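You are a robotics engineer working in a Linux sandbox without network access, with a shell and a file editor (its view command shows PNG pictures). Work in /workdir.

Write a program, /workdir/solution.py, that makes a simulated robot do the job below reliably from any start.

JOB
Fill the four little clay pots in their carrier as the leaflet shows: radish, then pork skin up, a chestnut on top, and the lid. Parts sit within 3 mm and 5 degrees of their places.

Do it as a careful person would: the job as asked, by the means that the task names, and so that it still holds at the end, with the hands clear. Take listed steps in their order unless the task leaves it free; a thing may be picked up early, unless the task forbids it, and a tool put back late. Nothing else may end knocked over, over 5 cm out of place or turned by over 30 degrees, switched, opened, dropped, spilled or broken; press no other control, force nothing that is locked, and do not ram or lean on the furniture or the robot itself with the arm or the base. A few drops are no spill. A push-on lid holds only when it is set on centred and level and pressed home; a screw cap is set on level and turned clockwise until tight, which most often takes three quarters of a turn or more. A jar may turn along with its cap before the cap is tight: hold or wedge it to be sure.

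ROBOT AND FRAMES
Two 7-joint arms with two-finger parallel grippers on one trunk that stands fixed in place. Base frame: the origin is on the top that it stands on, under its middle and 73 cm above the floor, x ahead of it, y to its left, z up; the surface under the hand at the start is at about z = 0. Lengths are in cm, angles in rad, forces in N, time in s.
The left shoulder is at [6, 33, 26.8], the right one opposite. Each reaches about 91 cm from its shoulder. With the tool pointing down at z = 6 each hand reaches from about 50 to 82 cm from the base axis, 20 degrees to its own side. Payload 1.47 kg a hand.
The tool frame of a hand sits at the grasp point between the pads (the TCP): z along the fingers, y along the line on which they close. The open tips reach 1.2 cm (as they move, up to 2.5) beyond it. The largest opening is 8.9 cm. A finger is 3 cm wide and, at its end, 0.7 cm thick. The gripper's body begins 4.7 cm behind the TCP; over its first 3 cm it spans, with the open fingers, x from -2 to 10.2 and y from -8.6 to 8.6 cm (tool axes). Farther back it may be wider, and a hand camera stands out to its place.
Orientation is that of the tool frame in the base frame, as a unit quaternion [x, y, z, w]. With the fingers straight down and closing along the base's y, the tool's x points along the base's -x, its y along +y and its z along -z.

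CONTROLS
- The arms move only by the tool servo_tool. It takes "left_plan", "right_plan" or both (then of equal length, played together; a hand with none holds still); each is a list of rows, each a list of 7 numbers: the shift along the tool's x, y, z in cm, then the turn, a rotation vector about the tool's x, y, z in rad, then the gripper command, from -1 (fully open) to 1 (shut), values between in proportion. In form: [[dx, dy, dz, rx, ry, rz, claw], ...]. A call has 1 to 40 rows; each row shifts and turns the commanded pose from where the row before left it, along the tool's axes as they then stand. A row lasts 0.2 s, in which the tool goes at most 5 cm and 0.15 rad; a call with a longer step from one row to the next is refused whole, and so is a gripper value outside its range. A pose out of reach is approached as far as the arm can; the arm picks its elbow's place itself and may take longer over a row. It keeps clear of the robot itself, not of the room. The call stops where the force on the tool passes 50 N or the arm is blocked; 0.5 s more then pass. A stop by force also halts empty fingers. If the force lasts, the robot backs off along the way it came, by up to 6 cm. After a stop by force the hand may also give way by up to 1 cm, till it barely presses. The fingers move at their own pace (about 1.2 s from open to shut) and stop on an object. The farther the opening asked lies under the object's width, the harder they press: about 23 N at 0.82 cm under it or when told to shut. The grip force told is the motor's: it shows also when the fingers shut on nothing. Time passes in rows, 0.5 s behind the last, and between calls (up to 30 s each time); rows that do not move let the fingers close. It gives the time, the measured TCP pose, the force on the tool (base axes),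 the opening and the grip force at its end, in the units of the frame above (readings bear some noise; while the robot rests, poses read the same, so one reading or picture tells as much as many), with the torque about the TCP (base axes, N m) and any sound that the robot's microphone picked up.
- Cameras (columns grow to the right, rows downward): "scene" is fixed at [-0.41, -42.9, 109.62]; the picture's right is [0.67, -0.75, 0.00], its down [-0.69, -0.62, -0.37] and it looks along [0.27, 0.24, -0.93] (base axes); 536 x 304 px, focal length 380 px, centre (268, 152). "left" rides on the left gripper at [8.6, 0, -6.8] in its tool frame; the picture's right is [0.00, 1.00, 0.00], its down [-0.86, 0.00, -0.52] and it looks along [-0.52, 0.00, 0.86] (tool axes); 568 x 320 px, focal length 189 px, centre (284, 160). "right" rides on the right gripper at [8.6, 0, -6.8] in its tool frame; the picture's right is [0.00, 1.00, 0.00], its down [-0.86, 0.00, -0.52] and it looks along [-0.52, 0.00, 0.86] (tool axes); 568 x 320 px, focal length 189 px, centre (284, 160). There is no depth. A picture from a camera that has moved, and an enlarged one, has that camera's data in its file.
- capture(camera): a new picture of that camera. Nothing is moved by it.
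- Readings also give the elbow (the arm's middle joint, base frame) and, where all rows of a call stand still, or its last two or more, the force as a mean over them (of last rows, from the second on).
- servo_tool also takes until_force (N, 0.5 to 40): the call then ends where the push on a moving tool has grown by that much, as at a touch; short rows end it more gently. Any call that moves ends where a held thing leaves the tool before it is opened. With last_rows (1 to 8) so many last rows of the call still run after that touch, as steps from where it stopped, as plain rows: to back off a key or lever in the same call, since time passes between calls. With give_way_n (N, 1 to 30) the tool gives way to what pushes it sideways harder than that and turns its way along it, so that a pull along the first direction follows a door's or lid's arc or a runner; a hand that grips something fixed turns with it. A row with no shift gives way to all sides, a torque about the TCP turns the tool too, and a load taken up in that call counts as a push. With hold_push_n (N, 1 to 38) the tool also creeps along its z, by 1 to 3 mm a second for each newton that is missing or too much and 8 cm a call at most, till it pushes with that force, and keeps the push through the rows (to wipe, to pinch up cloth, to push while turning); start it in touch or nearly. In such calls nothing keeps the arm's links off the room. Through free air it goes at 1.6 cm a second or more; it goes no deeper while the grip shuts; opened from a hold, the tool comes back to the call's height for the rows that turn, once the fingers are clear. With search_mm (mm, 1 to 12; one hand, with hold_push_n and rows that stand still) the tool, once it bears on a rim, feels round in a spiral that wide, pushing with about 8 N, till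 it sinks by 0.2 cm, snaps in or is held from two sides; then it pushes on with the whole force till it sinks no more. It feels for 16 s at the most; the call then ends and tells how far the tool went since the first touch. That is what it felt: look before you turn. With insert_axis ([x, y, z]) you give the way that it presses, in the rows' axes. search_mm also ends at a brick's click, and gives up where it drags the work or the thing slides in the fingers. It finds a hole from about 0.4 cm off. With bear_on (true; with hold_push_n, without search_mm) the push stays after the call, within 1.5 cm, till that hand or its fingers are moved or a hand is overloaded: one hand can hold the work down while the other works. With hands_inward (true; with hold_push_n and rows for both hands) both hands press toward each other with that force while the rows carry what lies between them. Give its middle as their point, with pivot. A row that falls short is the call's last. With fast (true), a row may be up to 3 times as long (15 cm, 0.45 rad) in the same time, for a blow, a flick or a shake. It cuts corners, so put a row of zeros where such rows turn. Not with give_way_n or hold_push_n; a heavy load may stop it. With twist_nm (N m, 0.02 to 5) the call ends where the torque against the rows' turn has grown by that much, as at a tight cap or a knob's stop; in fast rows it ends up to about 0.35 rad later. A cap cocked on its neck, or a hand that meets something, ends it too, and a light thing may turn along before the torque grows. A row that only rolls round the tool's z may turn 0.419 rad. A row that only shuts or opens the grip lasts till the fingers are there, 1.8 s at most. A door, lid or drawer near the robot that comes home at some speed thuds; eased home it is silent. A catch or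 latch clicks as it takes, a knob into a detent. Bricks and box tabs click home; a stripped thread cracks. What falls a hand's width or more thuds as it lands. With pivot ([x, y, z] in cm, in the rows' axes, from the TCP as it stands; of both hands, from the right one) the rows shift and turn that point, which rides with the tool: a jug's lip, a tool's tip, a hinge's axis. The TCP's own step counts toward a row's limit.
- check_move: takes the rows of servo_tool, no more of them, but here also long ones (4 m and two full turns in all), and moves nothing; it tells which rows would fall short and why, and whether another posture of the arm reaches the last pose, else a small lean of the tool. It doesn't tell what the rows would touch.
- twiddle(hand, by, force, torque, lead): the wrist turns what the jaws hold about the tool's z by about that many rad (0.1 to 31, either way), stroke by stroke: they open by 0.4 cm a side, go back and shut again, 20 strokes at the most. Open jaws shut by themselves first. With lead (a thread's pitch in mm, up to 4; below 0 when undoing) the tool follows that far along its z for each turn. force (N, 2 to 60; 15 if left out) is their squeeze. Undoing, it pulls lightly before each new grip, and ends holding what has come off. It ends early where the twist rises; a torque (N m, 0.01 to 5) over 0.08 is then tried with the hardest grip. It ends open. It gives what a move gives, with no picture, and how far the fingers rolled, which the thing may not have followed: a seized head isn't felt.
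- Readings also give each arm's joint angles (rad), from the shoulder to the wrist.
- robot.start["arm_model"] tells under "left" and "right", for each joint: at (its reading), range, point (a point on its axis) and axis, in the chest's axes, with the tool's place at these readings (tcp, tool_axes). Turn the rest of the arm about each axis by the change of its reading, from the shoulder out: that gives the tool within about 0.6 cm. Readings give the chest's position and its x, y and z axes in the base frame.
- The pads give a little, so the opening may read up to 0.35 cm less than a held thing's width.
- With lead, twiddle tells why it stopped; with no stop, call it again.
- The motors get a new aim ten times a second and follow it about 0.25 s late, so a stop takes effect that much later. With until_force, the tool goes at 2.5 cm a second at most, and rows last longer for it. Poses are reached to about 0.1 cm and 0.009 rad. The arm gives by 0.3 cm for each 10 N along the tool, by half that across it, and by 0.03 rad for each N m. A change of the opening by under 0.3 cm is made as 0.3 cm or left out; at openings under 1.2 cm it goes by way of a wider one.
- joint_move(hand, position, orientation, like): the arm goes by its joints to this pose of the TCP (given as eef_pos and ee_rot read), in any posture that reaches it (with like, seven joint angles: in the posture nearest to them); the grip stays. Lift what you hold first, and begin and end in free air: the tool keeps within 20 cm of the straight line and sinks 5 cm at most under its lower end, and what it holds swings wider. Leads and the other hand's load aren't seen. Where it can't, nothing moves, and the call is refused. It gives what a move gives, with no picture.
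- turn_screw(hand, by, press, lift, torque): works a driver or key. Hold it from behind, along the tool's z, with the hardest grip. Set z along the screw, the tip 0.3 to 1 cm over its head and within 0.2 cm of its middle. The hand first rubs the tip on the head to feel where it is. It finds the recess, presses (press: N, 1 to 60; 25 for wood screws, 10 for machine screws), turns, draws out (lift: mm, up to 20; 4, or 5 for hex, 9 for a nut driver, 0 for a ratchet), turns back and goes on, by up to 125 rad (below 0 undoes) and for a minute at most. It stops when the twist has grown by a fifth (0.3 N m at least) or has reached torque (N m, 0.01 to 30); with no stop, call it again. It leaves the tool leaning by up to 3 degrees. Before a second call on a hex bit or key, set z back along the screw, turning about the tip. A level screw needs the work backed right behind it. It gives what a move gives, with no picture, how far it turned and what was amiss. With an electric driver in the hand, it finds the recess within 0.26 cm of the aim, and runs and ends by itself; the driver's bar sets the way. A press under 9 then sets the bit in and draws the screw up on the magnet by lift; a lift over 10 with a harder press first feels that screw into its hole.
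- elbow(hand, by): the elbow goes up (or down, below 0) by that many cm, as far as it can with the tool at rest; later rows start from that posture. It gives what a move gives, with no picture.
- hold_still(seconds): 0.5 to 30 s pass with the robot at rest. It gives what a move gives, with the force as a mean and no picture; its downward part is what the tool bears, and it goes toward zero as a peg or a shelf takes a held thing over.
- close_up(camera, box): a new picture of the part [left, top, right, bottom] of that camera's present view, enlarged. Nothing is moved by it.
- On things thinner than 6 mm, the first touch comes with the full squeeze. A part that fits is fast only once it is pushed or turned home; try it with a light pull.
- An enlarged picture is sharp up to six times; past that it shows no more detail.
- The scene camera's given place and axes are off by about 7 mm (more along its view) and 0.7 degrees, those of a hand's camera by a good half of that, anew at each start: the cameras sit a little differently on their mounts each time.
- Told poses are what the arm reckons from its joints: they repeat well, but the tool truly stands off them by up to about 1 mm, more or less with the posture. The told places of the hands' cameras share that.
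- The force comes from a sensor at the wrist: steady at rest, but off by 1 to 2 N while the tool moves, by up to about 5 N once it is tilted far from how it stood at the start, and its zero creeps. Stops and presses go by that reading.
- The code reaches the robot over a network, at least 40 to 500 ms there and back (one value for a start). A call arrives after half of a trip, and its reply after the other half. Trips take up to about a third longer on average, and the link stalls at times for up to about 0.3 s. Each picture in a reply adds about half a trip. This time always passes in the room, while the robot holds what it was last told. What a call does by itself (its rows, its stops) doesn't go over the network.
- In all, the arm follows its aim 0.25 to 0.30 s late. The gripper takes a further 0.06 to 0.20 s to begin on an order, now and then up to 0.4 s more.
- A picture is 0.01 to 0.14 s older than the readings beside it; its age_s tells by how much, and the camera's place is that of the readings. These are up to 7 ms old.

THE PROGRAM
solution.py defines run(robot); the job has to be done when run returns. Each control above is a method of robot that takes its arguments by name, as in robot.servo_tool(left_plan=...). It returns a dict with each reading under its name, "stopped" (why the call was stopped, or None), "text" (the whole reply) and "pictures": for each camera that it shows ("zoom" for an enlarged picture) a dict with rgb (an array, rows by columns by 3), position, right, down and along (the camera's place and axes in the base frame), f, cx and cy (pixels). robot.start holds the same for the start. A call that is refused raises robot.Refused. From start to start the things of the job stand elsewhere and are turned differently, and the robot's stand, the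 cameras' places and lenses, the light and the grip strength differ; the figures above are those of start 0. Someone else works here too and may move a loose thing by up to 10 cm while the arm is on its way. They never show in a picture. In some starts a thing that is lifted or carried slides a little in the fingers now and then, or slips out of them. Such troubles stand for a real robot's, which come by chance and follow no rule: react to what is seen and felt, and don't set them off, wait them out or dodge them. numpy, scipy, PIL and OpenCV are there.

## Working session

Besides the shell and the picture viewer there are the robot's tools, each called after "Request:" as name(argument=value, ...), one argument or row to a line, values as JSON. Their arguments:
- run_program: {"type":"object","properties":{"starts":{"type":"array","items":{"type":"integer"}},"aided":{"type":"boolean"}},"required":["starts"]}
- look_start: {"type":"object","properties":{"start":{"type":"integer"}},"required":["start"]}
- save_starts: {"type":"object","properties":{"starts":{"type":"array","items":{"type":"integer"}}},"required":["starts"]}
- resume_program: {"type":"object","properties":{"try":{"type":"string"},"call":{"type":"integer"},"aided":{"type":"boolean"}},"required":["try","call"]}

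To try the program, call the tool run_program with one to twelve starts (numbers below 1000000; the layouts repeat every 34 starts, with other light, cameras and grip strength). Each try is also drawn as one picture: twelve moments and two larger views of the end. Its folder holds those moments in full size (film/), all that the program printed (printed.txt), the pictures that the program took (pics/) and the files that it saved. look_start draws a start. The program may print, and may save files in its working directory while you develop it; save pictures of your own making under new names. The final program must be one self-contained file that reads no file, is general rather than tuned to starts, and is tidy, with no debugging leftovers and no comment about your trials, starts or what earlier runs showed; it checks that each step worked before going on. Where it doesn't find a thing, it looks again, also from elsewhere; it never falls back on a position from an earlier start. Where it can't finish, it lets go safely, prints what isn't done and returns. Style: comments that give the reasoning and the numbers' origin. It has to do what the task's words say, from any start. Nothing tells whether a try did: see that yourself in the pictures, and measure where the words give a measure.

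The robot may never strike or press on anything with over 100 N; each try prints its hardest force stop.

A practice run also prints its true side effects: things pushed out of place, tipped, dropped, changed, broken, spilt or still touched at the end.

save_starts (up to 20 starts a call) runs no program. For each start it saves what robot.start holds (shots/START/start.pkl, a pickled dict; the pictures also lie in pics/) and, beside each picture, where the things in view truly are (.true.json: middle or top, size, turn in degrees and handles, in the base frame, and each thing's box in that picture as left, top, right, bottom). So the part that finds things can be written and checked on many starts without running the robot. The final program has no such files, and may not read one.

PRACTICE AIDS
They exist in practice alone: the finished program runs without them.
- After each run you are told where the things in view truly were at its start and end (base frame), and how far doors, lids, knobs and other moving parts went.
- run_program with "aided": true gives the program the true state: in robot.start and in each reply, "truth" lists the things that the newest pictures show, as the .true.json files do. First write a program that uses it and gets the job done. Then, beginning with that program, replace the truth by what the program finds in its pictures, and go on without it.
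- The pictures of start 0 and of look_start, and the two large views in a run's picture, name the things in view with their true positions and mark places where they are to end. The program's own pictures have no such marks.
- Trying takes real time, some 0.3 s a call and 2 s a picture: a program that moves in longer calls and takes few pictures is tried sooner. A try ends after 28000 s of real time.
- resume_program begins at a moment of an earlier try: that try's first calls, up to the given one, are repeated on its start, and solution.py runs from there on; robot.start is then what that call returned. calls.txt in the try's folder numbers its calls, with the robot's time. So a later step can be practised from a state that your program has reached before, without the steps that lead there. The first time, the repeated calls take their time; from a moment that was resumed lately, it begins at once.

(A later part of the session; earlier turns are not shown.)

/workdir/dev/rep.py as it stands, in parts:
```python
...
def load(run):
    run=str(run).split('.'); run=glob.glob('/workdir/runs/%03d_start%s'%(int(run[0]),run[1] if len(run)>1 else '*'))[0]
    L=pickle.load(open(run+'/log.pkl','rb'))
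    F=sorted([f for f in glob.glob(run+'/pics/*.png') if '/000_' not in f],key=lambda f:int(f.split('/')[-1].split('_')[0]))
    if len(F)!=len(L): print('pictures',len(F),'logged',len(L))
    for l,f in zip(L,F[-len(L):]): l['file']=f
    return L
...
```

Request:
run_program(
  starts=[53,54,55,56,57,58,59,62,65,66,68,69],
)

```text
start 53: the program ran to its end; ended at 1262 s after 866 calls; force stops 0; side effects: none; picture: runs/051_start53/film.png
truly, at the start (base frame, cm): bamboo carrier middle [31.0, -10.0, 1.0], turned -85.0 degrees; radish round middle [48.0, 23.3, 1.3], turned -90.0 degrees; braised pork square middle [48.2, -13.7, 1.8], turned -88.0 degrees; glazed chestnut middle [25.9, -49.6, 1.4], turned -90.0 degrees; little clay lid middle [21.0, -28.7, 1.9], turned -101.0 degrees; radish round middle [48.0, 16.1, 1.3], turned -90.0 degrees; braised pork square middle [48.0, -20.3, 1.8], turned -98.0 degrees; glazed chestnut middle [31.9, -49.7, 1.4], turned -40.0 degrees; little clay lid middle [18.2, -39.3, 1.9], turned -93.0 degrees; little clay pot middle [34.5, 8.5, 3.1], turned 6.0 degrees; radish round middle [48.0, 8.9, 1.3], turned -90.0 degrees; braised pork square middle [47.8, -26.9, 1.8], turned -90.0 degrees; glazed chestnut middle [37.9, -49.6, 1.4], turned 10.0 degrees; little clay lid middle [31.9, -28.8, 1.9], turned -78.0 degrees; little clay pot middle [32.5, 24.9, 3.1], turned 15.0 degrees; radish round middle [48.0, 1.7, 1.3], turned -90.0 degrees
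truly, at the end (base frame, cm): bamboo carrier middle [31.0, -10.0, 1.0], turned -85.0 degrees; little clay pot middle [36.6, -14.6, 4.1], turned 95.0 degrees; radish round middle [35.8, -4.4, 2.4], turned -130.0 degrees; braised pork square middle [25.3, -5.2, 4.4], turned -85.0 degrees; little clay pot middle [35.7, -4.5, 4.1], turned -86.0 degrees; radish round middle [25.4, -5.2, 2.4], turned -132.0 degrees; braised pork square middle [26.2, -15.5, 4.4], turned -85.0 degrees; little clay lid middle [36.7, -14.6, 8.5], turned -35.0 degrees; little clay pot middle [26.3, -15.6, 4.1], turned 95.0 degrees; radish round middle [36.6, -14.7, 2.4], turned -132.0 degrees; braised pork square middle [35.7, -4.4, 4.4], turned -85.0 degrees; little clay lid middle [35.7, -4.4, 8.5], turned -44.0 degrees; little clay pot middle [25.4, -5.2, 4.1], turned -85.0 degrees; little clay lid middle [26.2, -15.5, 8.5], turned -179.0 degrees
Trying again: the pot slipped out of the fingers
Trying again: the radish slipped out of the fingers
Trying again: the lid met something on its way down
All four pots are filled and lidded.

start 54: the program ran to its end; ended at 1167 s after 726 calls; force stops 0; side effects: none; picture: runs/051_start54/film.png
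truly, at the start (base frame, cm): bamboo carrier middle [31.0, -20.2, 1.0], turned -92.0 degrees; little clay pot middle [22.0, -1.0, 3.1], turned -21.0 degrees; radish round middle [48.0, 13.3, 1.3], turned -90.0 degrees; braised pork square middle [48.2, -19.6, 1.8], turned -86.0 degrees; glazed chestnut middle [25.9, -59.6, 1.4], turned -90.0 degrees; little clay lid middle [21.8, -38.9, 1.9], turned -104.0 degrees; little clay pot middle [7.8, 10.1, 3.1], turned 94.0 degrees; radish round middle [48.0, 6.1, 1.3], turned -90.0 degrees; braised pork square middle [48.2, -26.2, 1.8], turned -96.0 degrees; glazed chestnut middle [31.9, -59.7, 1.4], turned -40.0 degrees; little clay lid middle [14.1, -68.1, 1.9], turned -94.0 degrees; little clay pot middle [36.9, 1.5, 3.1], turned 10.0 degrees; radish round middle [48.0, -1.1, 1.3], turned -90.0 degrees; braised pork square middle [48.2, -32.8, 1.8], turned -88.0 degrees; glazed chestnut middle [37.8, -59.6, 1.4], turned 10.0 degrees; little clay lid middle [34.1, -45.3, 1.9], turned 66.0 degrees
truly, at the end (base frame, cm): bamboo carrier middle [31.0, -20.2, 1.0], turned -92.0 degrees; little clay pot middle [36.0, -25.6, 4.1], turned -92.0 degrees; radish round middle [36.5, -15.0, 2.4], turned -123.0 degrees; braised pork square middle [25.7, -25.1, 4.4], turned -92.0 degrees; glazed chestnut middle [36.0, -25.5, 6.6], turned -91.0 degrees; little clay lid middle [36.5, -15.1, 8.5], turned -64.0 degrees; little clay pot middle [26.0, -14.8, 4.1], turned 88.0 degrees; braised pork square middle [26.1, -14.8, 4.4], turned -92.0 degrees; glazed chestnut middle [26.0, -14.7, 6.6], turned -93.0 degrees; little clay lid middle [36.1, -25.6, 8.5], turned -4.0 degrees; little clay pot middle [25.6, -25.2, 4.1], turned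 -92.0 degrees; braised pork square middle [36.4, -15.1, 4.4], turned -91.0 degrees; glazed chestnut middle [36.4, -15.1, 6.6], turned -92.0 degrees; little clay lid middle [26.1, -14.9, 8.5], turned 131.0 degrees; little clay pot middle [36.4, -15.1, 4.1], turned -92.0 degrees; braised pork square middle [36.0, -25.5, 4.4], turned -92.0 degrees
Trying again: the pot does not lie as it seemed to
All four pots are filled and lidded.

start 55: the program ran to its end; ended at 1061 s after 678 calls; force stops 0; side effects: none; picture: runs/051_start55/film.png
truly, at the start (base frame, cm): bamboo carrier middle [29.4, -10.9, 1.0], turned -95.0 degrees; little clay pot middle [25.6, 10.4, 3.1], turned 1.0 degrees; radish round middle [48.0, 23.3, 1.3], turned -90.0 degrees; braised pork square middle [46.5, -13.3, 1.8], turned -81.0 degrees; glazed chestnut middle [20.9, -53.9, 1.4], turned -90.0 degrees; little clay lid middle [25.8, -28.0, 1.9], turned -90.0 degrees; little clay pot middle [12.9, 20.0, 3.1], turned 39.0 degrees; radish round middle [48.0, 16.1, 1.3], turned -90.0 degrees; braised pork square middle [47.1, -19.9, 1.8], turned -91.0 degrees; glazed chestnut middle [26.9, -53.9, 1.4], turned -40.0 degrees; little clay lid middle [19.2, -39.4, 1.9], turned -48.0 degrees; little clay pot middle [37.3, 8.5, 3.1], turned 4.0 degrees; radish round middle [48.0, 8.9, 1.3], turned -90.0 degrees; braised pork square middle [47.6, -26.4, 1.8], turned -83.0 degrees; glazed chestnut middle [32.8, -53.9, 1.4], turned 10.0 degrees; little clay lid middle [35.0, -40.8, 1.9], turned 152.0 degrees
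truly, at the end (base frame, cm): bamboo carrier middle [29.4, -10.9, 1.0], turned -95.0 degrees; little clay pot middle [34.0, -16.6, 4.1], turned 85.0 degrees; radish round middle [35.1, -6.3, 2.4], turned -129.0 degrees; braised pork square middle [24.7, -5.3, 4.4], turned -5.0 degrees; little clay lid middle [35.1, -6.3, 8.5], turned -62.0 degrees; little clay pot middle [35.1, -6.2, 4.1], turned 84.0 degrees; little clay lid middle [24.6, -5.3, 8.5], turned 41.0 degrees; little clay pot middle [23.7, -15.6, 4.1], turned 85.0 degrees; radish round middle [34.1, -16.7, 2.4], turned -122.0 degrees; little clay lid middle [23.7, -15.5, 8.5], turned -148.0 degrees; little clay pot middle [24.7, -5.3, 4.1], turned -95.0 degrees; little clay lid middle [34.0, -16.7, 8.5], turned 122.0 degrees
All four pots are filled and lidded.

start 56: the program ran to its end; ended at 1050 s after 737 calls; force stops 0; side effects: none; picture: runs/051_start56/film.png
truly, at the start (base frame, cm): bamboo carrier middle [25.1, -9.3, 1.0], turned -95.0 degrees; little clay pot middle [20.1, 9.3, 3.1], turned -6.0 degrees; radish round middle [43.0, 23.3, 1.3], turned -90.0 degrees; braised pork square middle [42.9, -10.6, 1.8], turned -88.0 degrees; glazed chestnut middle [16.0, -55.5, 1.4], turned -73.0 degrees; little clay lid middle [18.2, -28.2, 1.9], turned -80.0 degrees; little clay pot middle [53.9, 22.2, 3.1], turned -95.0 degrees; radish round middle [43.0, 16.1, 1.3], turned -90.0 degrees; braised pork square middle [42.6, -17.2, 1.8], turned -98.0 degrees; glazed chestnut middle [21.7, -53.8, 1.4], turned -23.0 degrees; little clay lid middle [20.0, -39.7, 1.9], turned -101.0 degrees; little clay pot middle [32.3, 10.3, 3.1], turned 3.0 degrees; radish round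 middle [43.0, 8.9, 1.3], turned -90.0 degrees; braised pork square middle [42.3, -23.8, 1.8], turned -90.0 degrees; glazed chestnut middle [27.4, -51.9, 1.4], turned 27.0 degrees; little clay lid middle [30.7, -28.3, 1.9], turned -95.0 degrees
truly, at the end (base frame, cm): bamboo carrier middle [25.1, -9.3, 1.0], turned -95.0 degrees; little clay pot middle [29.8, -15.0, 4.1], turned 85.0 degrees; radish round middle [30.7, -4.8, 2.4], turned -129.0 degrees; braised pork square middle [19.5, -14.2, 4.4], turned -5.0 degrees; little clay pot middle [30.7, -4.6, 4.1], turned -95.0 degrees; radish round middle [20.3, -3.9, 2.4], turned -134.0 degrees; little clay lid middle [29.9, -14.9, 8.5], turned -51.0 degrees; little clay pot middle [19.5, -14.2, 4.1], turned -95.0 degrees; radish round middle [30.0, -15.0, 2.4], turned -119.0 degrees; little clay lid middle [20.3, -3.8, 8.5], turned -42.0 degrees; little clay pot middle [20.3, -3.8, 4.1], turned 86.0 degrees; radish round middle [19.4, -14.2, 2.4], turned -127.0 degrees; little clay lid middle [19.5, -14.1, 8.5], turned 75.0 degrees
Trying again: found no way to look at the pot
Trying again: the pork does not lie as it seemed to
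All four pots are filled and lidded.

start 57: the program ran to its end; ended at 1287 s after 656 calls; force stops 0; side effects: none; picture: runs/051_start57/film.png
truly, at the start (base frame, cm): bamboo carrier middle [32.3, -10.0, 1.0], turned -90.0 degrees; radish round middle [48.0, 23.3, 1.3], turned -90.0 degrees; braised pork square middle [49.3, -9.6, 1.8], turned -86.0 degrees; glazed chestnut middle [28.2, -49.1, 1.4], turned -90.0 degrees; little clay lid middle [19.1, -28.4, 1.9], turned -75.0 degrees; radish round middle [48.0, 16.1, 1.3], turned -90.0 degrees; braised pork square middle [49.3, -16.2, 1.8], turned -96.0 degrees; glazed chestnut middle [34.1, -49.2, 1.4], turned -40.0 degrees; little clay lid middle [33.9, -61.1, 1.9], turned -98.0 degrees; little clay pot middle [33.4, 8.0, 3.1], turned 2.0 degrees; radish round middle [48.0, 8.9, 1.3], turned -90.0 degrees; braised pork square middle [49.3, -22.8, 1.8], turned -88.0 degrees; glazed chestnut middle [40.1, -49.1, 1.4], turned 10.0 degrees; little clay lid middle [32.4, -36.2, 1.9], turned -111.0 degrees; little clay pot middle [29.3, 18.2, 3.1], turned 2.0 degrees; radish round middle [48.0, 1.7, 1.3], turned -90.0 degrees
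truly, at the end (base frame, cm): bamboo carrier middle [32.3, -10.0, 1.0], turned -90.0 degrees; little clay pot middle [37.5, -15.2, 4.1], turned 90.0 degrees; radish round middle [37.5, -4.8, 2.4], turned -128.0 degrees; braised pork square middle [27.1, -15.2, 4.4], turned -90.0 degrees; little clay lid middle [37.4, -4.9, 8.5], turned -50.0 degrees; little clay pot middle [27.0, -4.8, 4.1], turned 90.0 degrees; radish round middle [27.1, -4.9, 2.4], turned -129.0 degrees; braised pork square middle [27.1, -4.8, 4.4], turned -90.0 degrees; little clay lid middle [37.5, -15.3, 8.5], turned -23.0 degrees; little clay pot middle [27.0, -15.2, 4.1], turned 90.0 degrees; radish round middle [37.4, -15.3, 2.4], turned -117.0 degrees; braised pork square middle [37.5, -4.8, 4.4], turned -90.0 degrees; little clay lid middle [27.0, -4.8, 8.5], turned -50.0 degrees; little clay pot middle [37.5, -4.9, 4.1], turned 90.0 degrees; little clay lid middle [27.1, -15.2, 8.5], turned 144.0 degrees
All four pots are filled and lidded.

start 58: the program ran to its end; ended at 1034 s after 713 calls; force stops 0; side effects: none; picture: runs/051_start58/film.png
truly, at the start (base frame, cm): bamboo carrier middle [30.1, -10.1, 1.0], turned -96.0 degrees; little clay pot middle [21.3, 8.6, 3.1], turned -7.0 degrees; radish round middle [48.0, 23.3, 1.3], turned -90.0 degrees; braised pork square middle [48.4, -9.2, 1.8], turned -86.0 degrees; glazed chestnut middle [25.1, -49.3, 1.4], turned -86.0 degrees; little clay lid middle [16.6, -27.4, 1.9], turned 91.0 degrees; little clay pot middle [8.5, 16.9, 3.1], turned 55.0 degrees; radish round middle [48.0, 16.1, 1.3], turned -90.0 degrees; braised pork square middle [48.4, -15.8, 1.8], turned -96.0 degrees; glazed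 chestnut middle [31.0, -49.0, 1.4], turned -36.0 degrees; little clay lid middle [61.8, -39.7, 1.9], turned 51.0 degrees; little clay pot middle [36.3, 11.8, 3.1], turned -2.0 degrees; radish round middle [48.0, 8.9, 1.3], turned -90.0 degrees; braised pork square middle [48.3, -22.4, 1.8], turned -88.0 degrees; glazed chestnut middle [37.0, -48.5, 1.4], turned 14.0 degrees; little clay lid middle [27.9, -32.2, 1.9], turned -69.0 degrees
truly, at the end (base frame, cm): bamboo carrier middle [30.1, -10.1, 1.0], turned -96.0 degrees; little clay pot middle [34.6, -15.9, 4.1], turned 84.0 degrees; radish round middle [35.9, -5.6, 2.4], turned -131.0 degrees; braised pork square middle [24.5, -14.7, 4.4], turned -96.0 degrees; little clay lid middle [35.7, -5.4, 8.5], turned 108.0 degrees; little clay pot middle [35.8, -5.4, 4.1], turned -96.0 degrees; little clay lid middle [24.3, -14.8, 8.5], turned 103.0 degrees; little clay pot middle [24.3, -14.7, 4.1], turned -96.0 degrees; radish round middle [34.6, -16.0, 2.4], turned -112.0 degrees; little clay lid middle [25.5, -4.3, 8.5], turned -16.0 degrees; little clay pot middle [25.4, -4.3, 4.1], turned -97.0 degrees; radish round middle [24.3, -14.8, 2.4], turned -121.0 degrees; little clay lid middle [34.6, -15.9, 8.5], turned 76.0 degrees
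Trying again: the pot slipped out of the fingers
All four pots are filled and lidded.

start 59: the program ran to its end; ended at 1112 s after 713 calls; force stops 0; side effects: none; picture: runs/051_start59/film.png
truly, at the start (base frame, cm): bamboo carrier middle [31.7, -10.8, 1.0], turned -88.0 degrees; little clay pot middle [24.0, 9.5, 3.1], turned -27.0 degrees; radish round middle [48.0, 23.3, 1.3], turned -90.0 degrees; braised pork square middle [49.1, -8.1, 1.8], turned -87.0 degrees; glazed chestnut middle [19.2, -53.1, 1.4], turned -86.0 degrees; little clay lid middle [24.9, -28.6, 1.9], turned -75.0 degrees; radish round middle [48.0, 16.1, 1.3], turned -90.0 degrees; braised pork square middle [49.0, -14.7, 1.8], turned -97.0 degrees; glazed chestnut middle [25.1, -52.8, 1.4], turned -36.0 degrees; little clay lid middle [20.9, -42.1, 1.9], turned -95.0 degrees; little clay pot middle [36.4, 7.6, 3.1], turned 3.0 degrees; radish round middle [48.0, 8.9, 1.3], turned -90.0 degrees; braised pork square middle [48.9, -21.3, 1.8], turned -89.0 degrees; glazed chestnut middle [31.1, -52.3, 1.4], turned 14.0 degrees; little clay lid middle [38.7, -32.4, 1.9], turned -85.0 degrees; little clay pot middle [27.8, 24.0, 3.1], turned 11.0 degrees
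truly, at the end (base frame, cm): bamboo carrier middle [31.7, -10.8, 1.0], turned -88.0 degrees; little clay pot middle [37.0, -15.8, 4.1], turned -88.0 degrees; radish round middle [36.7, -5.5, 2.4], turned -128.0 degrees; braised pork square middle [26.6, -16.0, 4.4], turned -88.0 degrees; little clay lid middle [36.6, -5.5, 8.5], turned -33.0 degrees; little clay pot middle [36.6, -5.5, 4.1], turned 92.0 degrees; radish round middle [26.3, -5.9, 2.4], turned -127.0 degrees; braised pork square middle [26.3, -5.7, 4.4], turned -88.0 degrees; little clay lid middle [37.0, -15.8, 8.5], turned -20.0 degrees; little clay pot middle [26.7, -16.1, 4.1], turned 92.0 degrees; radish round middle [37.1, -15.9, 2.4], turned -121.0 degrees; braised pork square middle [36.6, -5.4, 4.4], turned -88.0 degrees; little clay lid middle [26.2, -5.7, 8.5], turned -31.0 degrees; little clay pot middle [26.2, -5.8, 4.1], turned -88.0 degrees; little clay lid middle [26.7, -16.1, 8.5], turned -65.0 degrees
All four pots are filled and lidded.

start 62: the program ran to its end; ended at 1204 s after 696 calls; force stops 0; side effects: none; picture: runs/051_start62/film.png
truly, at the start (base frame, cm): bamboo carrier middle [25.8, -15.2, 1.0], turned -81.0 degrees; little clay pot middle [18.5, 6.1, 3.1], turned -2.0 degrees; radish round middle [43.0, 18.3, 1.3], turned -90.0 degrees; braised pork square middle [43.6, -20.2, 1.8], turned -87.0 degrees; glazed chestnut middle [20.9, -54.6, 1.4], turned -90.0 degrees; little clay lid middle [17.9, -36.8, 1.9], turned -79.0 degrees; radish round middle [43.0, 11.1, 1.3], turned -90.0 degrees; braised pork square middle [43.6, -26.8, 1.8], turned -97.0 degrees; glazed chestnut middle [26.9, -54.7, 1.4], turned -40.0 degrees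; little clay lid middle [16.2, -66.3, 1.9], turned -158.0 degrees; little clay pot middle [31.9, 2.5, 3.1], turned 1.0 degrees; radish round middle [43.0, 3.9, 1.3], turned -90.0 degrees; braised pork square middle [43.5, -33.4, 1.8], turned -89.0 degrees; glazed chestnut middle [32.8, -54.6, 1.4], turned 10.0 degrees; little clay lid middle [31.5, -33.4, 1.9], turned -88.0 degrees; little clay pot middle [31.4, 13.8, 3.1], turned 29.0 degrees
truly, at the end (base frame, cm): bamboo carrier middle [25.8, -15.2, 1.0], turned -81.0 degrees; little clay pot middle [31.7, -19.5, 4.1], turned 99.0 degrees; radish round middle [30.0, -9.2, 2.4], turned -134.0 degrees; braised pork square middle [19.8, -10.8, 4.4], turned -82.0 degrees; little clay lid middle [30.0, -9.3, 8.5], turned -16.0 degrees; little clay pot middle [30.1, -9.2, 4.1], turned 98.0 degrees; radish round middle [31.6, -19.5, 2.4], turned -127.0 degrees; little clay lid middle [31.6, -19.5, 8.5], turned -55.0 degrees; little clay pot middle [21.4, -21.0, 4.1], turned 99.0 degrees; radish round middle [19.8, -10.9, 2.4], turned -124.0 degrees; little clay pot middle [19.8, -10.8, 4.1], turned -81.0 degrees; little clay lid middle [21.4, -21.0, 8.5], turned -46.0 degrees; red cake box right front ear middle [5.2, -82.6, 0.2], turned to -0.0 degrees (shut 90.0, open 0.0)
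truly, parts that move: red cake box right front ear turns from 90 (shut) to 0 (open) degrees: -0 at the start, -0 to -0 on the way, -0 at the end
All four pots are filled and lidded.

start 65: the program ran to its end; ended at 1260 s after 822 calls; force stops 0; side effects: none; picture: runs/051_start65/film.png
truly, at the start (base frame, cm): bamboo carrier middle [30.5, -19.7, 1.0], turned -89.0 degrees; little clay pot middle [18.8, -1.7, 3.1], turned 20.0 degrees; radish round middle [48.0, 13.3, 1.3], turned -90.0 degrees; braised pork square middle [48.3, -19.3, 1.8], turned -86.0 degrees; glazed chestnut middle [19.4, -64.9, 1.4], turned -80.0 degrees; little clay lid middle [21.4, -38.3, 1.9], turned -82.0 degrees; radish round middle [48.0, 6.1, 1.3], turned -90.0 degrees; braised pork square middle [48.4, -25.9, 1.8], turned -96.0 degrees; glazed chestnut middle [25.2, -63.9, 1.4], turned -30.0 degrees; little clay lid middle [32.9, -51.1, 1.9], turned -97.0 degrees; little clay pot middle [36.6, -1.0, 3.1], turned 7.0 degrees; radish round middle [48.0, -1.1, 1.3], turned -90.0 degrees; braised pork square middle [48.4, -32.5, 1.8], turned -88.0 degrees; glazed chestnut middle [31.1, -62.7, 1.4], turned 20.0 degrees; little clay lid middle [36.1, -38.7, 1.9], turned -93.0 degrees; little clay pot middle [37.4, 13.7, 3.1], turned 7.0 degrees
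truly, at the end (base frame, cm): bamboo carrier middle [30.5, -19.7, 1.0], turned -89.0 degrees; little clay pot middle [35.8, -24.8, 4.1], turned 91.0 degrees; radish round middle [35.8, -14.2, 2.4], turned -124.0 degrees; braised pork square middle [25.2, -14.6, 4.4], turned -90.0 degrees; little clay lid middle [35.5, -14.3, 8.5], turned -22.0 degrees; little clay pot middle [35.6, -14.3, 4.1], turned -89.0 degrees; radish round middle [25.1, -14.5, 2.4], turned -125.0 degrees; little clay lid middle [25.3, -25.0, 8.5], turned -41.0 degrees; little clay pot middle [25.3, -25.0, 4.1], turned 91.0 degrees; radish round middle [35.9, -24.9, 2.4], turned -115.0 degrees; little clay lid middle [25.1, -14.5, 8.5], turned -39.0 degrees; little clay pot middle [25.1, -14.5, 4.1], turned -89.0 degrees; radish round middle [25.2, -24.9, 2.4], turned -116.0 degrees; little clay lid middle [35.8, -24.9, 8.5], turned 56.0 degrees
Trying again: found no way to push the pork
A pork stays 2.21 cm and 0.240 rad off its place.
All four pots are filled and lidded.

start 66: the program ran to its end; ended at 1148 s after 763 calls; force stops 0; side effects: none; picture: runs/051_start66/film.png
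truly, at the start (base frame, cm): bamboo carrier middle [29.8, -10.9, 1.0], turned -89.0 degrees; little clay pot middle [25.0, 8.1, 3.1], turned 14.0 degrees; radish round middle [48.0, 23.3, 1.3], turned -90.0 degrees; braised pork square middle [49.3, -9.6, 1.8], turned -86.0 degrees; glazed chestnut middle [29.0, -51.6, 1.4], turned -99.0 degrees; little clay lid middle [26.9, -27.8, 1.9], turned -89.0 degrees; little clay pot middle [11.1, 19.9, 3.1], turned 64.0 degrees; radish round middle [48.0, 16.1, 1.3], turned -90.0 degrees; braised pork square middle [49.3, -16.2, 1.8], turned -96.0 degrees; glazed chestnut middle [34.9, -52.6, 1.4], turned -49.0 degrees; little clay lid middle [30.3, -41.1, 1.9], turned -11.0 degrees; little clay pot middle [37.8, 9.4, 3.1], turned -3.0 degrees; radish round middle [48.0, 8.9, 1.3], turned -90.0 degrees; braised pork square middle [49.3, -22.8, 1.8], turned -88.0 degrees; glazed chestnut middle [40.8, -53.5, 1.4], turned 1.0 degrees; little clay lid middle [39.7, -27.6, 1.9], turned -90.0 degrees
truly, at the end (base frame, cm): bamboo carrier middle [29.8, -10.9, 1.0], turned -89.0 degrees; little clay pot middle [35.1, -16.1, 4.1], turned 91.0 degrees; radish round middle [34.8, -5.7, 2.4], turned -128.0 degrees; braised pork square middle [24.6, -16.3, 4.4], turned -90.0 degrees; little clay lid middle [34.8, -5.6, 8.5], turned -60.0 degrees; little clay pot middle [34.8, -5.6, 4.1], turned 91.0 degrees; radish round middle [24.5, -6.0, 2.4], turned -134.0 degrees; little clay lid middle [24.7, -16.2, 8.5], turned 49.0 degrees; little clay pot middle [24.7, -16.2, 4.1], turned -89.0 degrees; radish round middle [35.1, -16.1, 2.4], turned -119.0 degrees; little clay lid middle [24.5, -5.9, 8.5], turned -43.0 degrees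; little clay pot middle [24.5, -5.8, 4.1], turned -89.0 degrees; radish round middle [24.8, -16.4, 2.4], turned -122.0 degrees; little clay lid middle [35.1, -16.2, 8.5], turned -151.0 degrees
Trying again: the pot does not lie as it seemed to
All four pots are filled and lidded.

start 68: the program ran to its end; ended at 1063 s after 669 calls; force stops 0; side effects: none; picture: runs/051_start68/film.png
truly, at the start (base frame, cm): bamboo carrier middle [30.2, -19.1, 1.0], turned -93.0 degrees; little clay pot middle [18.1, 0.3, 3.1], turned -44.0 degrees; radish round middle [48.0, 13.3, 1.3], turned -90.0 degrees; braised pork square middle [49.0, -22.6, 1.8], turned -86.0 degrees; glazed chestnut middle [26.3, -60.3, 1.4], turned -95.0 degrees; little clay lid middle [27.1, -36.9, 1.9], turned -88.0 degrees; little clay pot middle [13.6, 15.4, 3.1], turned 54.0 degrees; radish round middle [48.0, 6.1, 1.3], turned -90.0 degrees; braised pork square middle [49.0, -29.2, 1.8], turned -96.0 degrees; glazed chestnut middle [32.2, -60.9, 1.4], turned -45.0 degrees; little clay lid middle [16.8, -37.2, 1.9], turned -93.0 degrees; little clay pot middle [37.3, 0.1, 3.1], turned 10.0 degrees; radish round middle [48.0, -1.1, 1.3], turned -90.0 degrees; braised pork square middle [49.0, -35.8, 1.8], turned -88.0 degrees; glazed chestnut middle [38.1, -61.3, 1.4], turned 5.0 degrees; little clay lid middle [39.1, -36.1, 1.9], turned -89.0 degrees
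truly, at the end (base frame, cm): bamboo carrier middle [30.2, -19.1, 1.0], turned -93.0 degrees; little clay pot middle [35.2, -24.6, 4.1], turned -93.0 degrees; radish round middle [35.7, -14.1, 2.4], turned -119.0 degrees; braised pork square middle [25.3, -13.7, 4.4], turned -93.0 degrees; little clay lid middle [35.7, -14.1, 8.5], turned -46.0 degrees; little clay pot middle [35.7, -14.1, 4.1], turned 87.0 degrees; radish round middle [25.3, -13.7, 2.4], turned -123.0 degrees; braised pork square middle [24.7, -24.0, 4.4], turned -93.0 degrees; little clay lid middle [35.1, -24.5, 8.5], turned -60.0 degrees; little clay pot middle [24.8, -24.0, 4.1], turned 87.0 degrees; radish round middle [35.1, -24.6, 2.4], turned -119.0 degrees; little clay lid middle [25.3, -13.7, 8.5], turned -39.0 degrees; little clay pot middle [25.3, -13.7, 4.1], turned -93.0 degrees; little clay lid middle [24.8, -24.1, 8.5], turned -56.0 degrees
All four pots are filled and lidded.

start 69: the program ran to its end; ended at 1009 s after 736 calls; force stops 0; side effects: none; picture: runs/051_start69/film.png
truly, at the start (base frame, cm): bamboo carrier middle [28.2, -9.5, 1.0], turned -93.0 degrees; radish round middle [48.0, 23.3, 1.3], turned -90.0 degrees; braised pork square middle [47.2, -11.0, 1.8], turned -85.0 degrees; glazed chestnut middle [23.9, -53.5, 1.4], turned -91.0 degrees; little clay lid middle [20.6, -27.7, 1.9], turned -87.0 degrees; little clay pot middle [24.6, 23.6, 3.1], turned -164.0 degrees; radish round middle [48.0, 16.1, 1.3], turned -90.0 degrees; braised pork square middle [47.3, -17.6, 1.8], turned -95.0 degrees; glazed chestnut middle [29.8, -53.7, 1.4], turned -41.0 degrees; little clay lid middle [25.2, -40.0, 1.9], turned -11.0 degrees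; little clay pot middle [37.2, 9.3, 3.1], turned -1.0 degrees; radish round middle [48.0, 8.9, 1.3], turned -90.0 degrees; braised pork square middle [47.4, -24.2, 1.8], turned -87.0 degrees; glazed chestnut middle [35.8, -53.7, 1.4], turned 9.0 degrees; little clay lid middle [36.9, -27.0, 1.9], turned -87.0 degrees; little clay pot middle [37.3, 20.0, 3.1], turned 11.0 degrees
truly, at the end (base frame, cm): bamboo carrier middle [28.2, -9.5, 1.0], turned -93.0 degrees; little clay pot middle [33.1, -15.1, 4.1], turned 87.0 degrees; radish round middle [33.7, -4.7, 2.4], turned -131.0 degrees; braised pork square middle [23.3, -4.0, 4.4], turned -3.0 degrees; little clay pot middle [33.7, -4.6, 4.1], turned -93.0 degrees; radish round middle [23.2, -4.0, 2.4], turned -134.0 degrees; braised pork square middle [22.9, -14.6, 4.4], turned -94.0 degrees; little clay lid middle [33.1, -15.0, 8.5], turned 44.0 degrees; little clay pot middle [22.8, -14.5, 4.1], turned -93.0 degrees; radish round middle [33.1, -15.1, 2.4], turned -123.0 degrees; braised pork square middle [33.8, -4.6, 4.4], turned -93.0 degrees; little clay lid middle [23.3, -4.1, 8.5], turned -38.0 degrees; little clay pot middle [23.2, -4.1, 4.1], turned -94.0 degrees; little clay lid middle [22.8, -14.5, 8.5], turned -21.0 degrees
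Trying again: the lid slipped out of the fingers
All four pots are filled and lidded.
```

```bash
cd /workdir/runs/051_start65; ls; cat printed.txt; ls pics | wc -l; head -5 calls.txt; grep -n "hold_push" calls.txt | cut -c1-200
```

```text
calls.txt
film
film.png
pics
printed.txt
solution.py
Trying again: found no way to push the pork
A pork stays 2.21 cm and 0.240 rad off its place.
All four pots are filled and lidded.
360
1 1.3 s servo_tool
2 2.9 s servo_tool
3 3.1 s check_move
4 5.4 s servo_tool
5 5.6 s check_move
```

View /workdir/runs/051_start65/film.png

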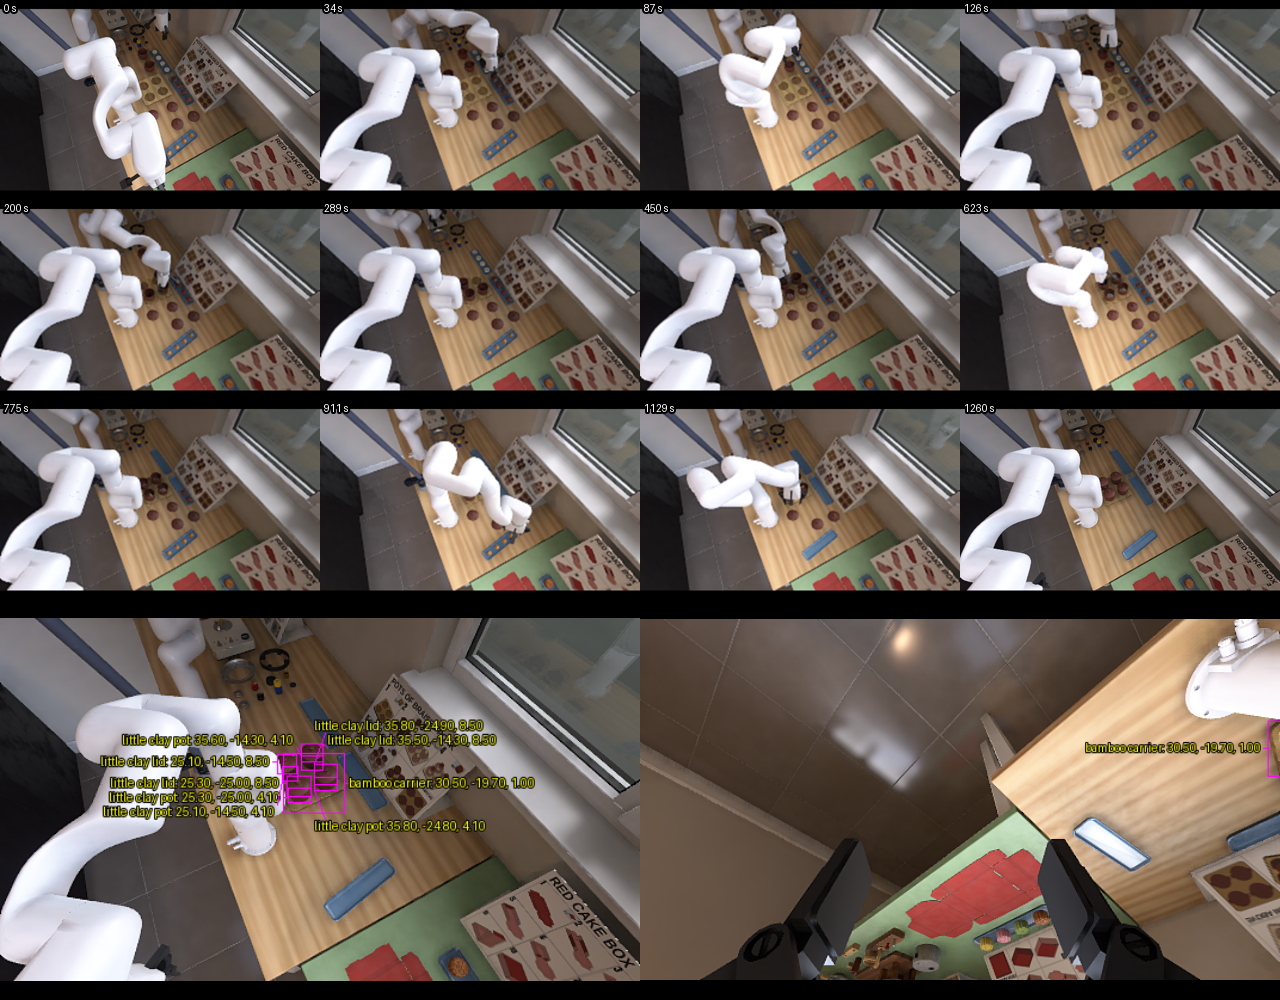

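```bash
cd /workdir/runs/051_start65; ls pics | head -8; cat pics/$(ls pics | sed -n 101p); echo; awk '$2>560 && $2<900 && ($4=="close_up"||$4=="capture")' calls.txt | tr '\n' ';'; ls pics/*.png | tr '\n' ' ' | sed 's#pics/##g' | cut -c1-3000
```

```text
000_left.json
000_left.png
000_right.json
000_right.png
000_scene.json
000_scene.png
012_left.json
012_left.png
{"position": [30.72, -23.24, 33.86], "right": [-0.9999, -0.012, 0.0055], "down": [-0.0104, 0.9702, 0.2419], "along": [-0.0083, 0.2418, -0.9703], "f": 188.6, "cx": 284.0, "cy": 160.0, "age_s": 0.032}
394 562.5 s capture;397 566.3 s close_up;400 569.4 s close_up;405 577.0 s close_up;408 583.9 s capture;415 596.4 s close_up;426 614.8 s close_up;437 632.8 s close_up;440 636.5 s capture;443 640.6 s close_up;446 643.7 s close_up;451 650.7 s close_up;454 657.4 s capture;461 670.3 s close_up;472 687.7 s close_up;482 717.1 s close_up;494 736.2 s close_up;503 748.0 s close_up;514 765.8 s close_up;524 793.0 s capture;528 798.9 s close_up;531 801.5 s close_up;536 809.1 s close_up;539 815.3 s capture;546 828.0 s close_up;557 845.6 s close_up;568 863.8 s close_up;571 867.4 s capture;574 870.9 s close_up;577 874.0 s close_up;582 880.9 s close_up;585 886.6 s capture;592 899.5 s close_up;000_left.png 000_right.png 000_scene.png 012_left.png 016_left.png 019_left.png 023_zoom.png 027_zoom.png 031_zoom.png 034_zoom.png 038_zoom.png 042_zoom.png 045_left.png 049_left.png 061_right.png 065_zoom.png 069_zoom.png 073_zoom.png 076_zoom.png 080_zoom.png 084_zoom.png 087_right.png 091_right.png 104_left.png 108_zoom.png 112_zoom.png 119_zoom.png 123_left.png 130_zoom.png 133_zoom.png 139_zoom.png 145_zoom.png 149_zoom.png 152_left.png 155_zoom.png 160_zoom.png 165_zoom.png 169_left.png 176_zoom.png 179_zoom.png 184_zoom.png 191_zoom.png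 194_zoom.png 197_left.png 201_zoom.png 204_zoom.png 209_zoom.png 213_left.png 219_zoom.png 222_zoom.png 226_left.png 229_left.png 232_left.png 236_zoom.png 247_zoom.png 253_zoom.png 257_left.png 263_zoom.png 266_zoom.png 270_left.png 273_zoom.png 276_zoom.png 281_zoom.png 285_left.png 292_zoom.png 295_left.png 298_zoom.png 301_zoom.png 309_zoom.png 312_left.png 320_zoom.png 323_left.png 326_zoom.png 329_zoom.png 334_zoom.png 338_left.png 345_zoom.png 357_zoom.png 360_left.png 363_zoom.png 366_zoom.png 371_zoom.png 375_left.png 383_zoom.png 393_right.png 397_zoom.png 400_zoom.png 404_zoom.png 407_zoom.png 410_zoom.png 416_zoom.png 422_zoom.png 425_zoom.png 430_zoom.png 437_zoom.png 440_right.png 443_zoom.png 446_zoom.png 451_zoom.png 454_right.png 462_zoom.png 473_zoom.png 485_zoom.png 488_right.png 491_zoom.png 494_zoom.png 499_zoom.png 503_right.png 510_zoom.png 521_zoom.png 532_zoom.png 545_zoom.png 554_zoom.png 565_zoom.png 576_right.png 580_zoom.png 583_zoom.png 588_zoom.png 591_right.png 599_zoom.png 610_zoom.png 621_zoom.png 625_right.png 628_zoom.png 631_zoom.png 636_zoom.png 639_right.png 646_zoom.png 650_right.png 653_zoom.png 657_zoom.png 663_zoom.png 667_right.png 674_zoom.png 677_right.png 681_zoom.png 684_zoom.png 692_zoom.png 696_right.png 703_zoom.png 706_right.png 709_zoom.png 712_zoom.png 722_zoom.png 725_right.png 733_zoom.png 736_right.png 740_zoom.png 743_zoom.png 749_zoom.png 753_right.png 760_zoom.png 764_right.png 767_zoom.png 770_zoom.png 775_zoom.png 778_right.png 785_zoom.png 788_zoom.png 791_right.png 796_zoom.png 799_zoom.png 805_zoom.png 808_right.png 815_zoom.png 818_zoom.png 821_right.png 824_zoom.png 827_zoom.png 832_zoom.png 835_right.png 843_zoom.png 846_zoom.png 852_right.png 855_zoom.png 858_zoom.png 863_zoom.png 866_right.png 873_zoom.png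 876_zoom.png 
```

```bash
cd /workdir/runs/051_start65; python3 - <<'E'
import cv2,glob,numpy as np
ns=[462,473,485,494,499,503,510,521,532,545,554,565,588,599,610,621]
ims=[]
for n in ns:
    f=glob.glob('pics/%03d_*.png'%n)[0]; im=cv2.imread(f); 
    im=cv2.resize(im,(398,224),interpolation=cv2.INTER_AREA); cv2.putText(im,str(n),(3,16),0,0.6,(0,255,255),2); ims.append(im)
cv2.imwrite('/workdir/dev/img/t.png',np.vstack([np.hstack(ims[i:i+4]) for i in range(0,16,4)]))
E
```

```text
(no output)
```

View /workdir/dev/img/t.png

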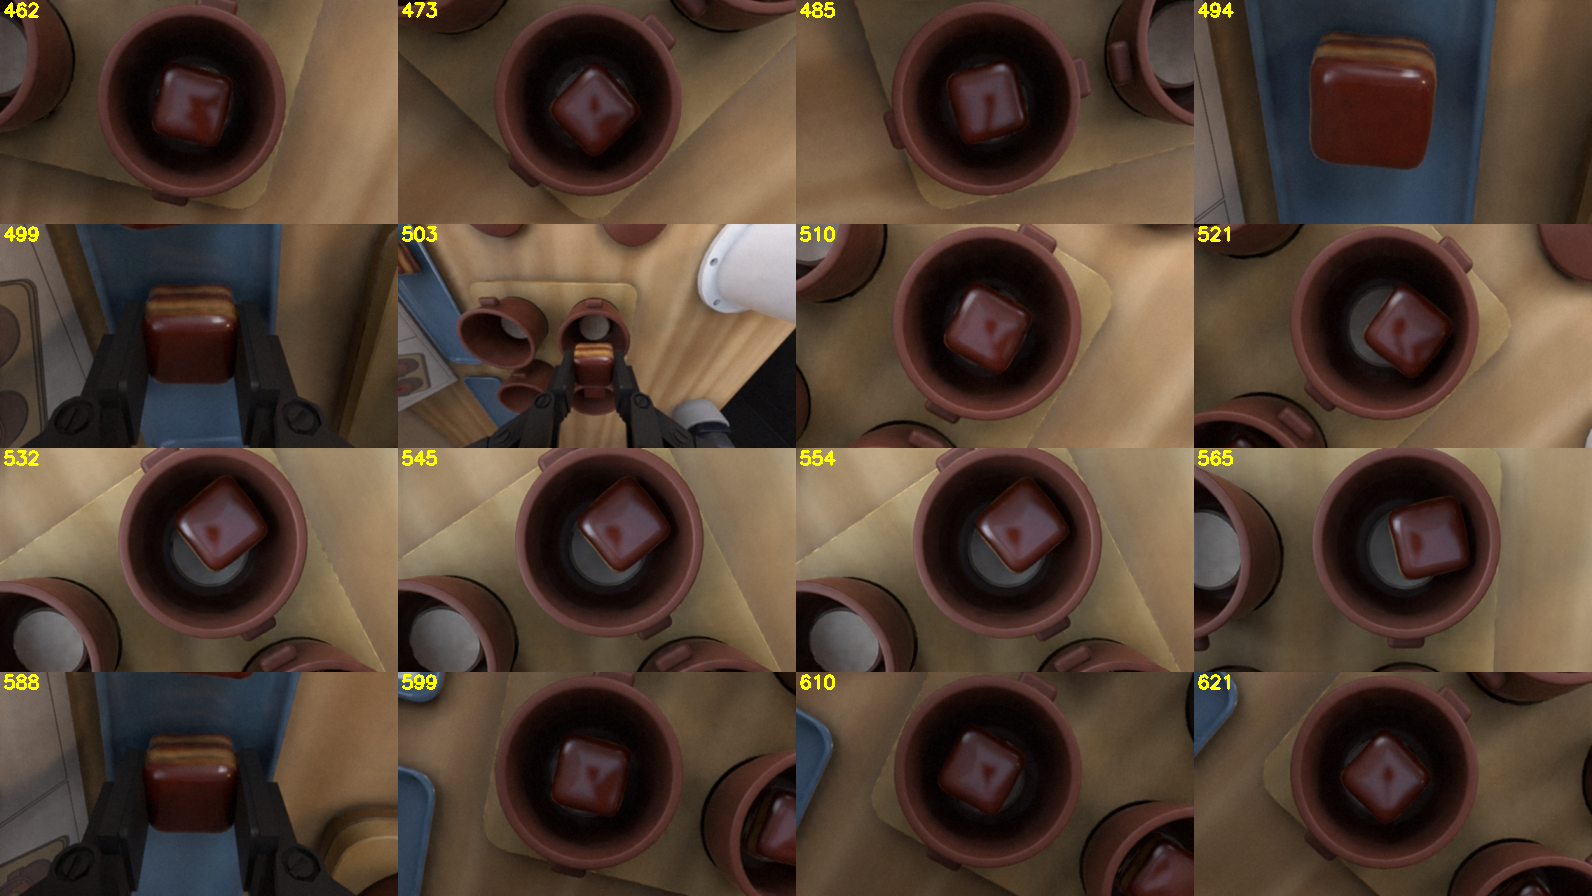

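```bash
cd /workdir/runs/051_start65; python3 - <<'E'
import cv2,glob,numpy as np,json
ns=[462,473,510,521,532,565]
ims=[]
for n in ns:
    f=glob.glob('pics/%03d_*.png'%n)[0]; im=cv2.imread(f); print(n,json.load(open(f[:-3]+'json')))
    im=(255*(im/255.)**0.6).astype('u1'); cv2.putText(im,str(n),(3,16),0,0.6,(0,255,255),2); ims.append(im)
cv2.imwrite('/workdir/dev/img/t.png',np.vstack([np.hstack(ims[i:i+2]) for i in range(0,6,2)]))
E
sed -n 405,475p calls.txt | tr '\n' ';'
```

```text
462 {'position': [25.09, -15.29, 23.07], 'right': [-0.9662, -0.258, 0.0019], 'down': [-0.2499, 0.9378, 0.2409], 'along': [-0.064, 0.2323, -0.9705], 'f': 515.1, 'cx': 286.7, 'cy': 270.6, 'age_s': 0.022}
473 {'position': [25.42, -15.13, 23.07], 'right': [-0.7036, -0.7106, -0.0011], 'down': [-0.6891, 0.6821, 0.2449], 'along': [-0.1732, 0.173, -0.9696], 'f': 511.5, 'cx': 282.6, 'cy': 271.2, 'age_s': 0.024}
510 {'position': [25.49, -25.53, 23.06], 'right': [-0.8665, -0.4993, -0.0017], 'down': [-0.4853, 0.8412, 0.2386], 'along': [-0.1177, 0.2076, -0.9711], 'f': 515.9, 'cx': 282.6, 'cy': 270.8, 'age_s': 0.015}
521 {'position': [25.7, -25.49, 23.04], 'right': [-0.7052, -0.7091, 0.0002], 'down': [-0.6876, 0.6839, 0.2439], 'along': [-0.173, 0.1718, -0.9698], 'f': 515.1, 'cx': 281.3, 'cy': 270.6, 'age_s': 0.02}
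532 {'position': [25.32, -25.54, 23.02], 'right': [-0.8661, 0.5, 0.0028], 'down': [0.4854, 0.8395, 0.244], 'along': [0.1197, 0.2126, -0.9697], 'f': 515.1, 'cx': 284.0, 'cy': 273.3, 'age_s': 0.04}
565 {'position': [25.42, -25.48, 23.07], 'right': [-1.0, 0.0001, -0.0037], 'down': [-0.0009, 0.9723, 0.2339], 'along': [0.0037, 0.2339, -0.9722], 'f': 515.1, 'cx': 284.0, 'cy': 270.6, 'age_s': 0.038}
405 577.0 s close_up;406 577.7 s check_move;407 583.8 s servo_tool;408 583.9 s capture;409 589.3 s servo_tool;410 590.3 s servo_tool;411 591.8 s servo_tool;412 592.0 s check_move;413 594.6 s servo_tool;414 596.3 s servo_tool;415 596.4 s close_up;416 597.6 s check_move;417 599.5 s servo_tool;418 600.3 s servo_tool;419 602.2 s servo_tool;420 605.0 s servo_tool;421 607.9 s servo_tool;422 609.3 s servo_tool;423 609.5 s check_move;424 612.6 s servo_tool;425 614.6 s servo_tool;426 614.8 s close_up;427 615.7 s check_move;428 617.5 s servo_tool;429 618.4 s servo_tool;430 620.2 s servo_tool;431 623.0 s servo_tool;432 625.9 s servo_tool;433 627.4 s servo_tool;434 627.6 s check_move;435 630.6 s servo_tool;436 632.7 s servo_tool;437 632.8 s close_up;438 633.9 s check_move;439 636.3 s servo_tool;440 636.5 s capture;441 636.9 s check_move;442 640.5 s servo_tool;443 640.6 s close_up;444 640.9 s check_move;445 643.6 s servo_tool;446 643.7 s close_up;447 644.0 s check_move;448 645.9 s servo_tool;449 649.2 s servo_tool;450 650.5 s servo_tool;451 650.7 s close_up;452 651.4 s check_move;453 657.3 s servo_tool;454 657.4 s capture;455 662.8 s servo_tool;456 663.9 s servo_tool;457 665.4 s servo_tool;458 665.6 s check_move;459 668.7 s servo_tool;460 670.1 s servo_tool;461 670.3 s close_up;462 671.3 s check_move;463 673.2 s servo_tool;464 674.0 s servo_tool;465 675.9 s servo_tool;466 678.5 s servo_tool;467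 681.4 s servo_tool;468 682.8 s servo_tool;469 683.0 s check_move;470 685.5 s servo_tool;471 687.6 s servo_tool;472 687.7 s close_up;473 688.7 s check_move;474 695.1 s servo_tool;475 696.9 s joint_move;
```

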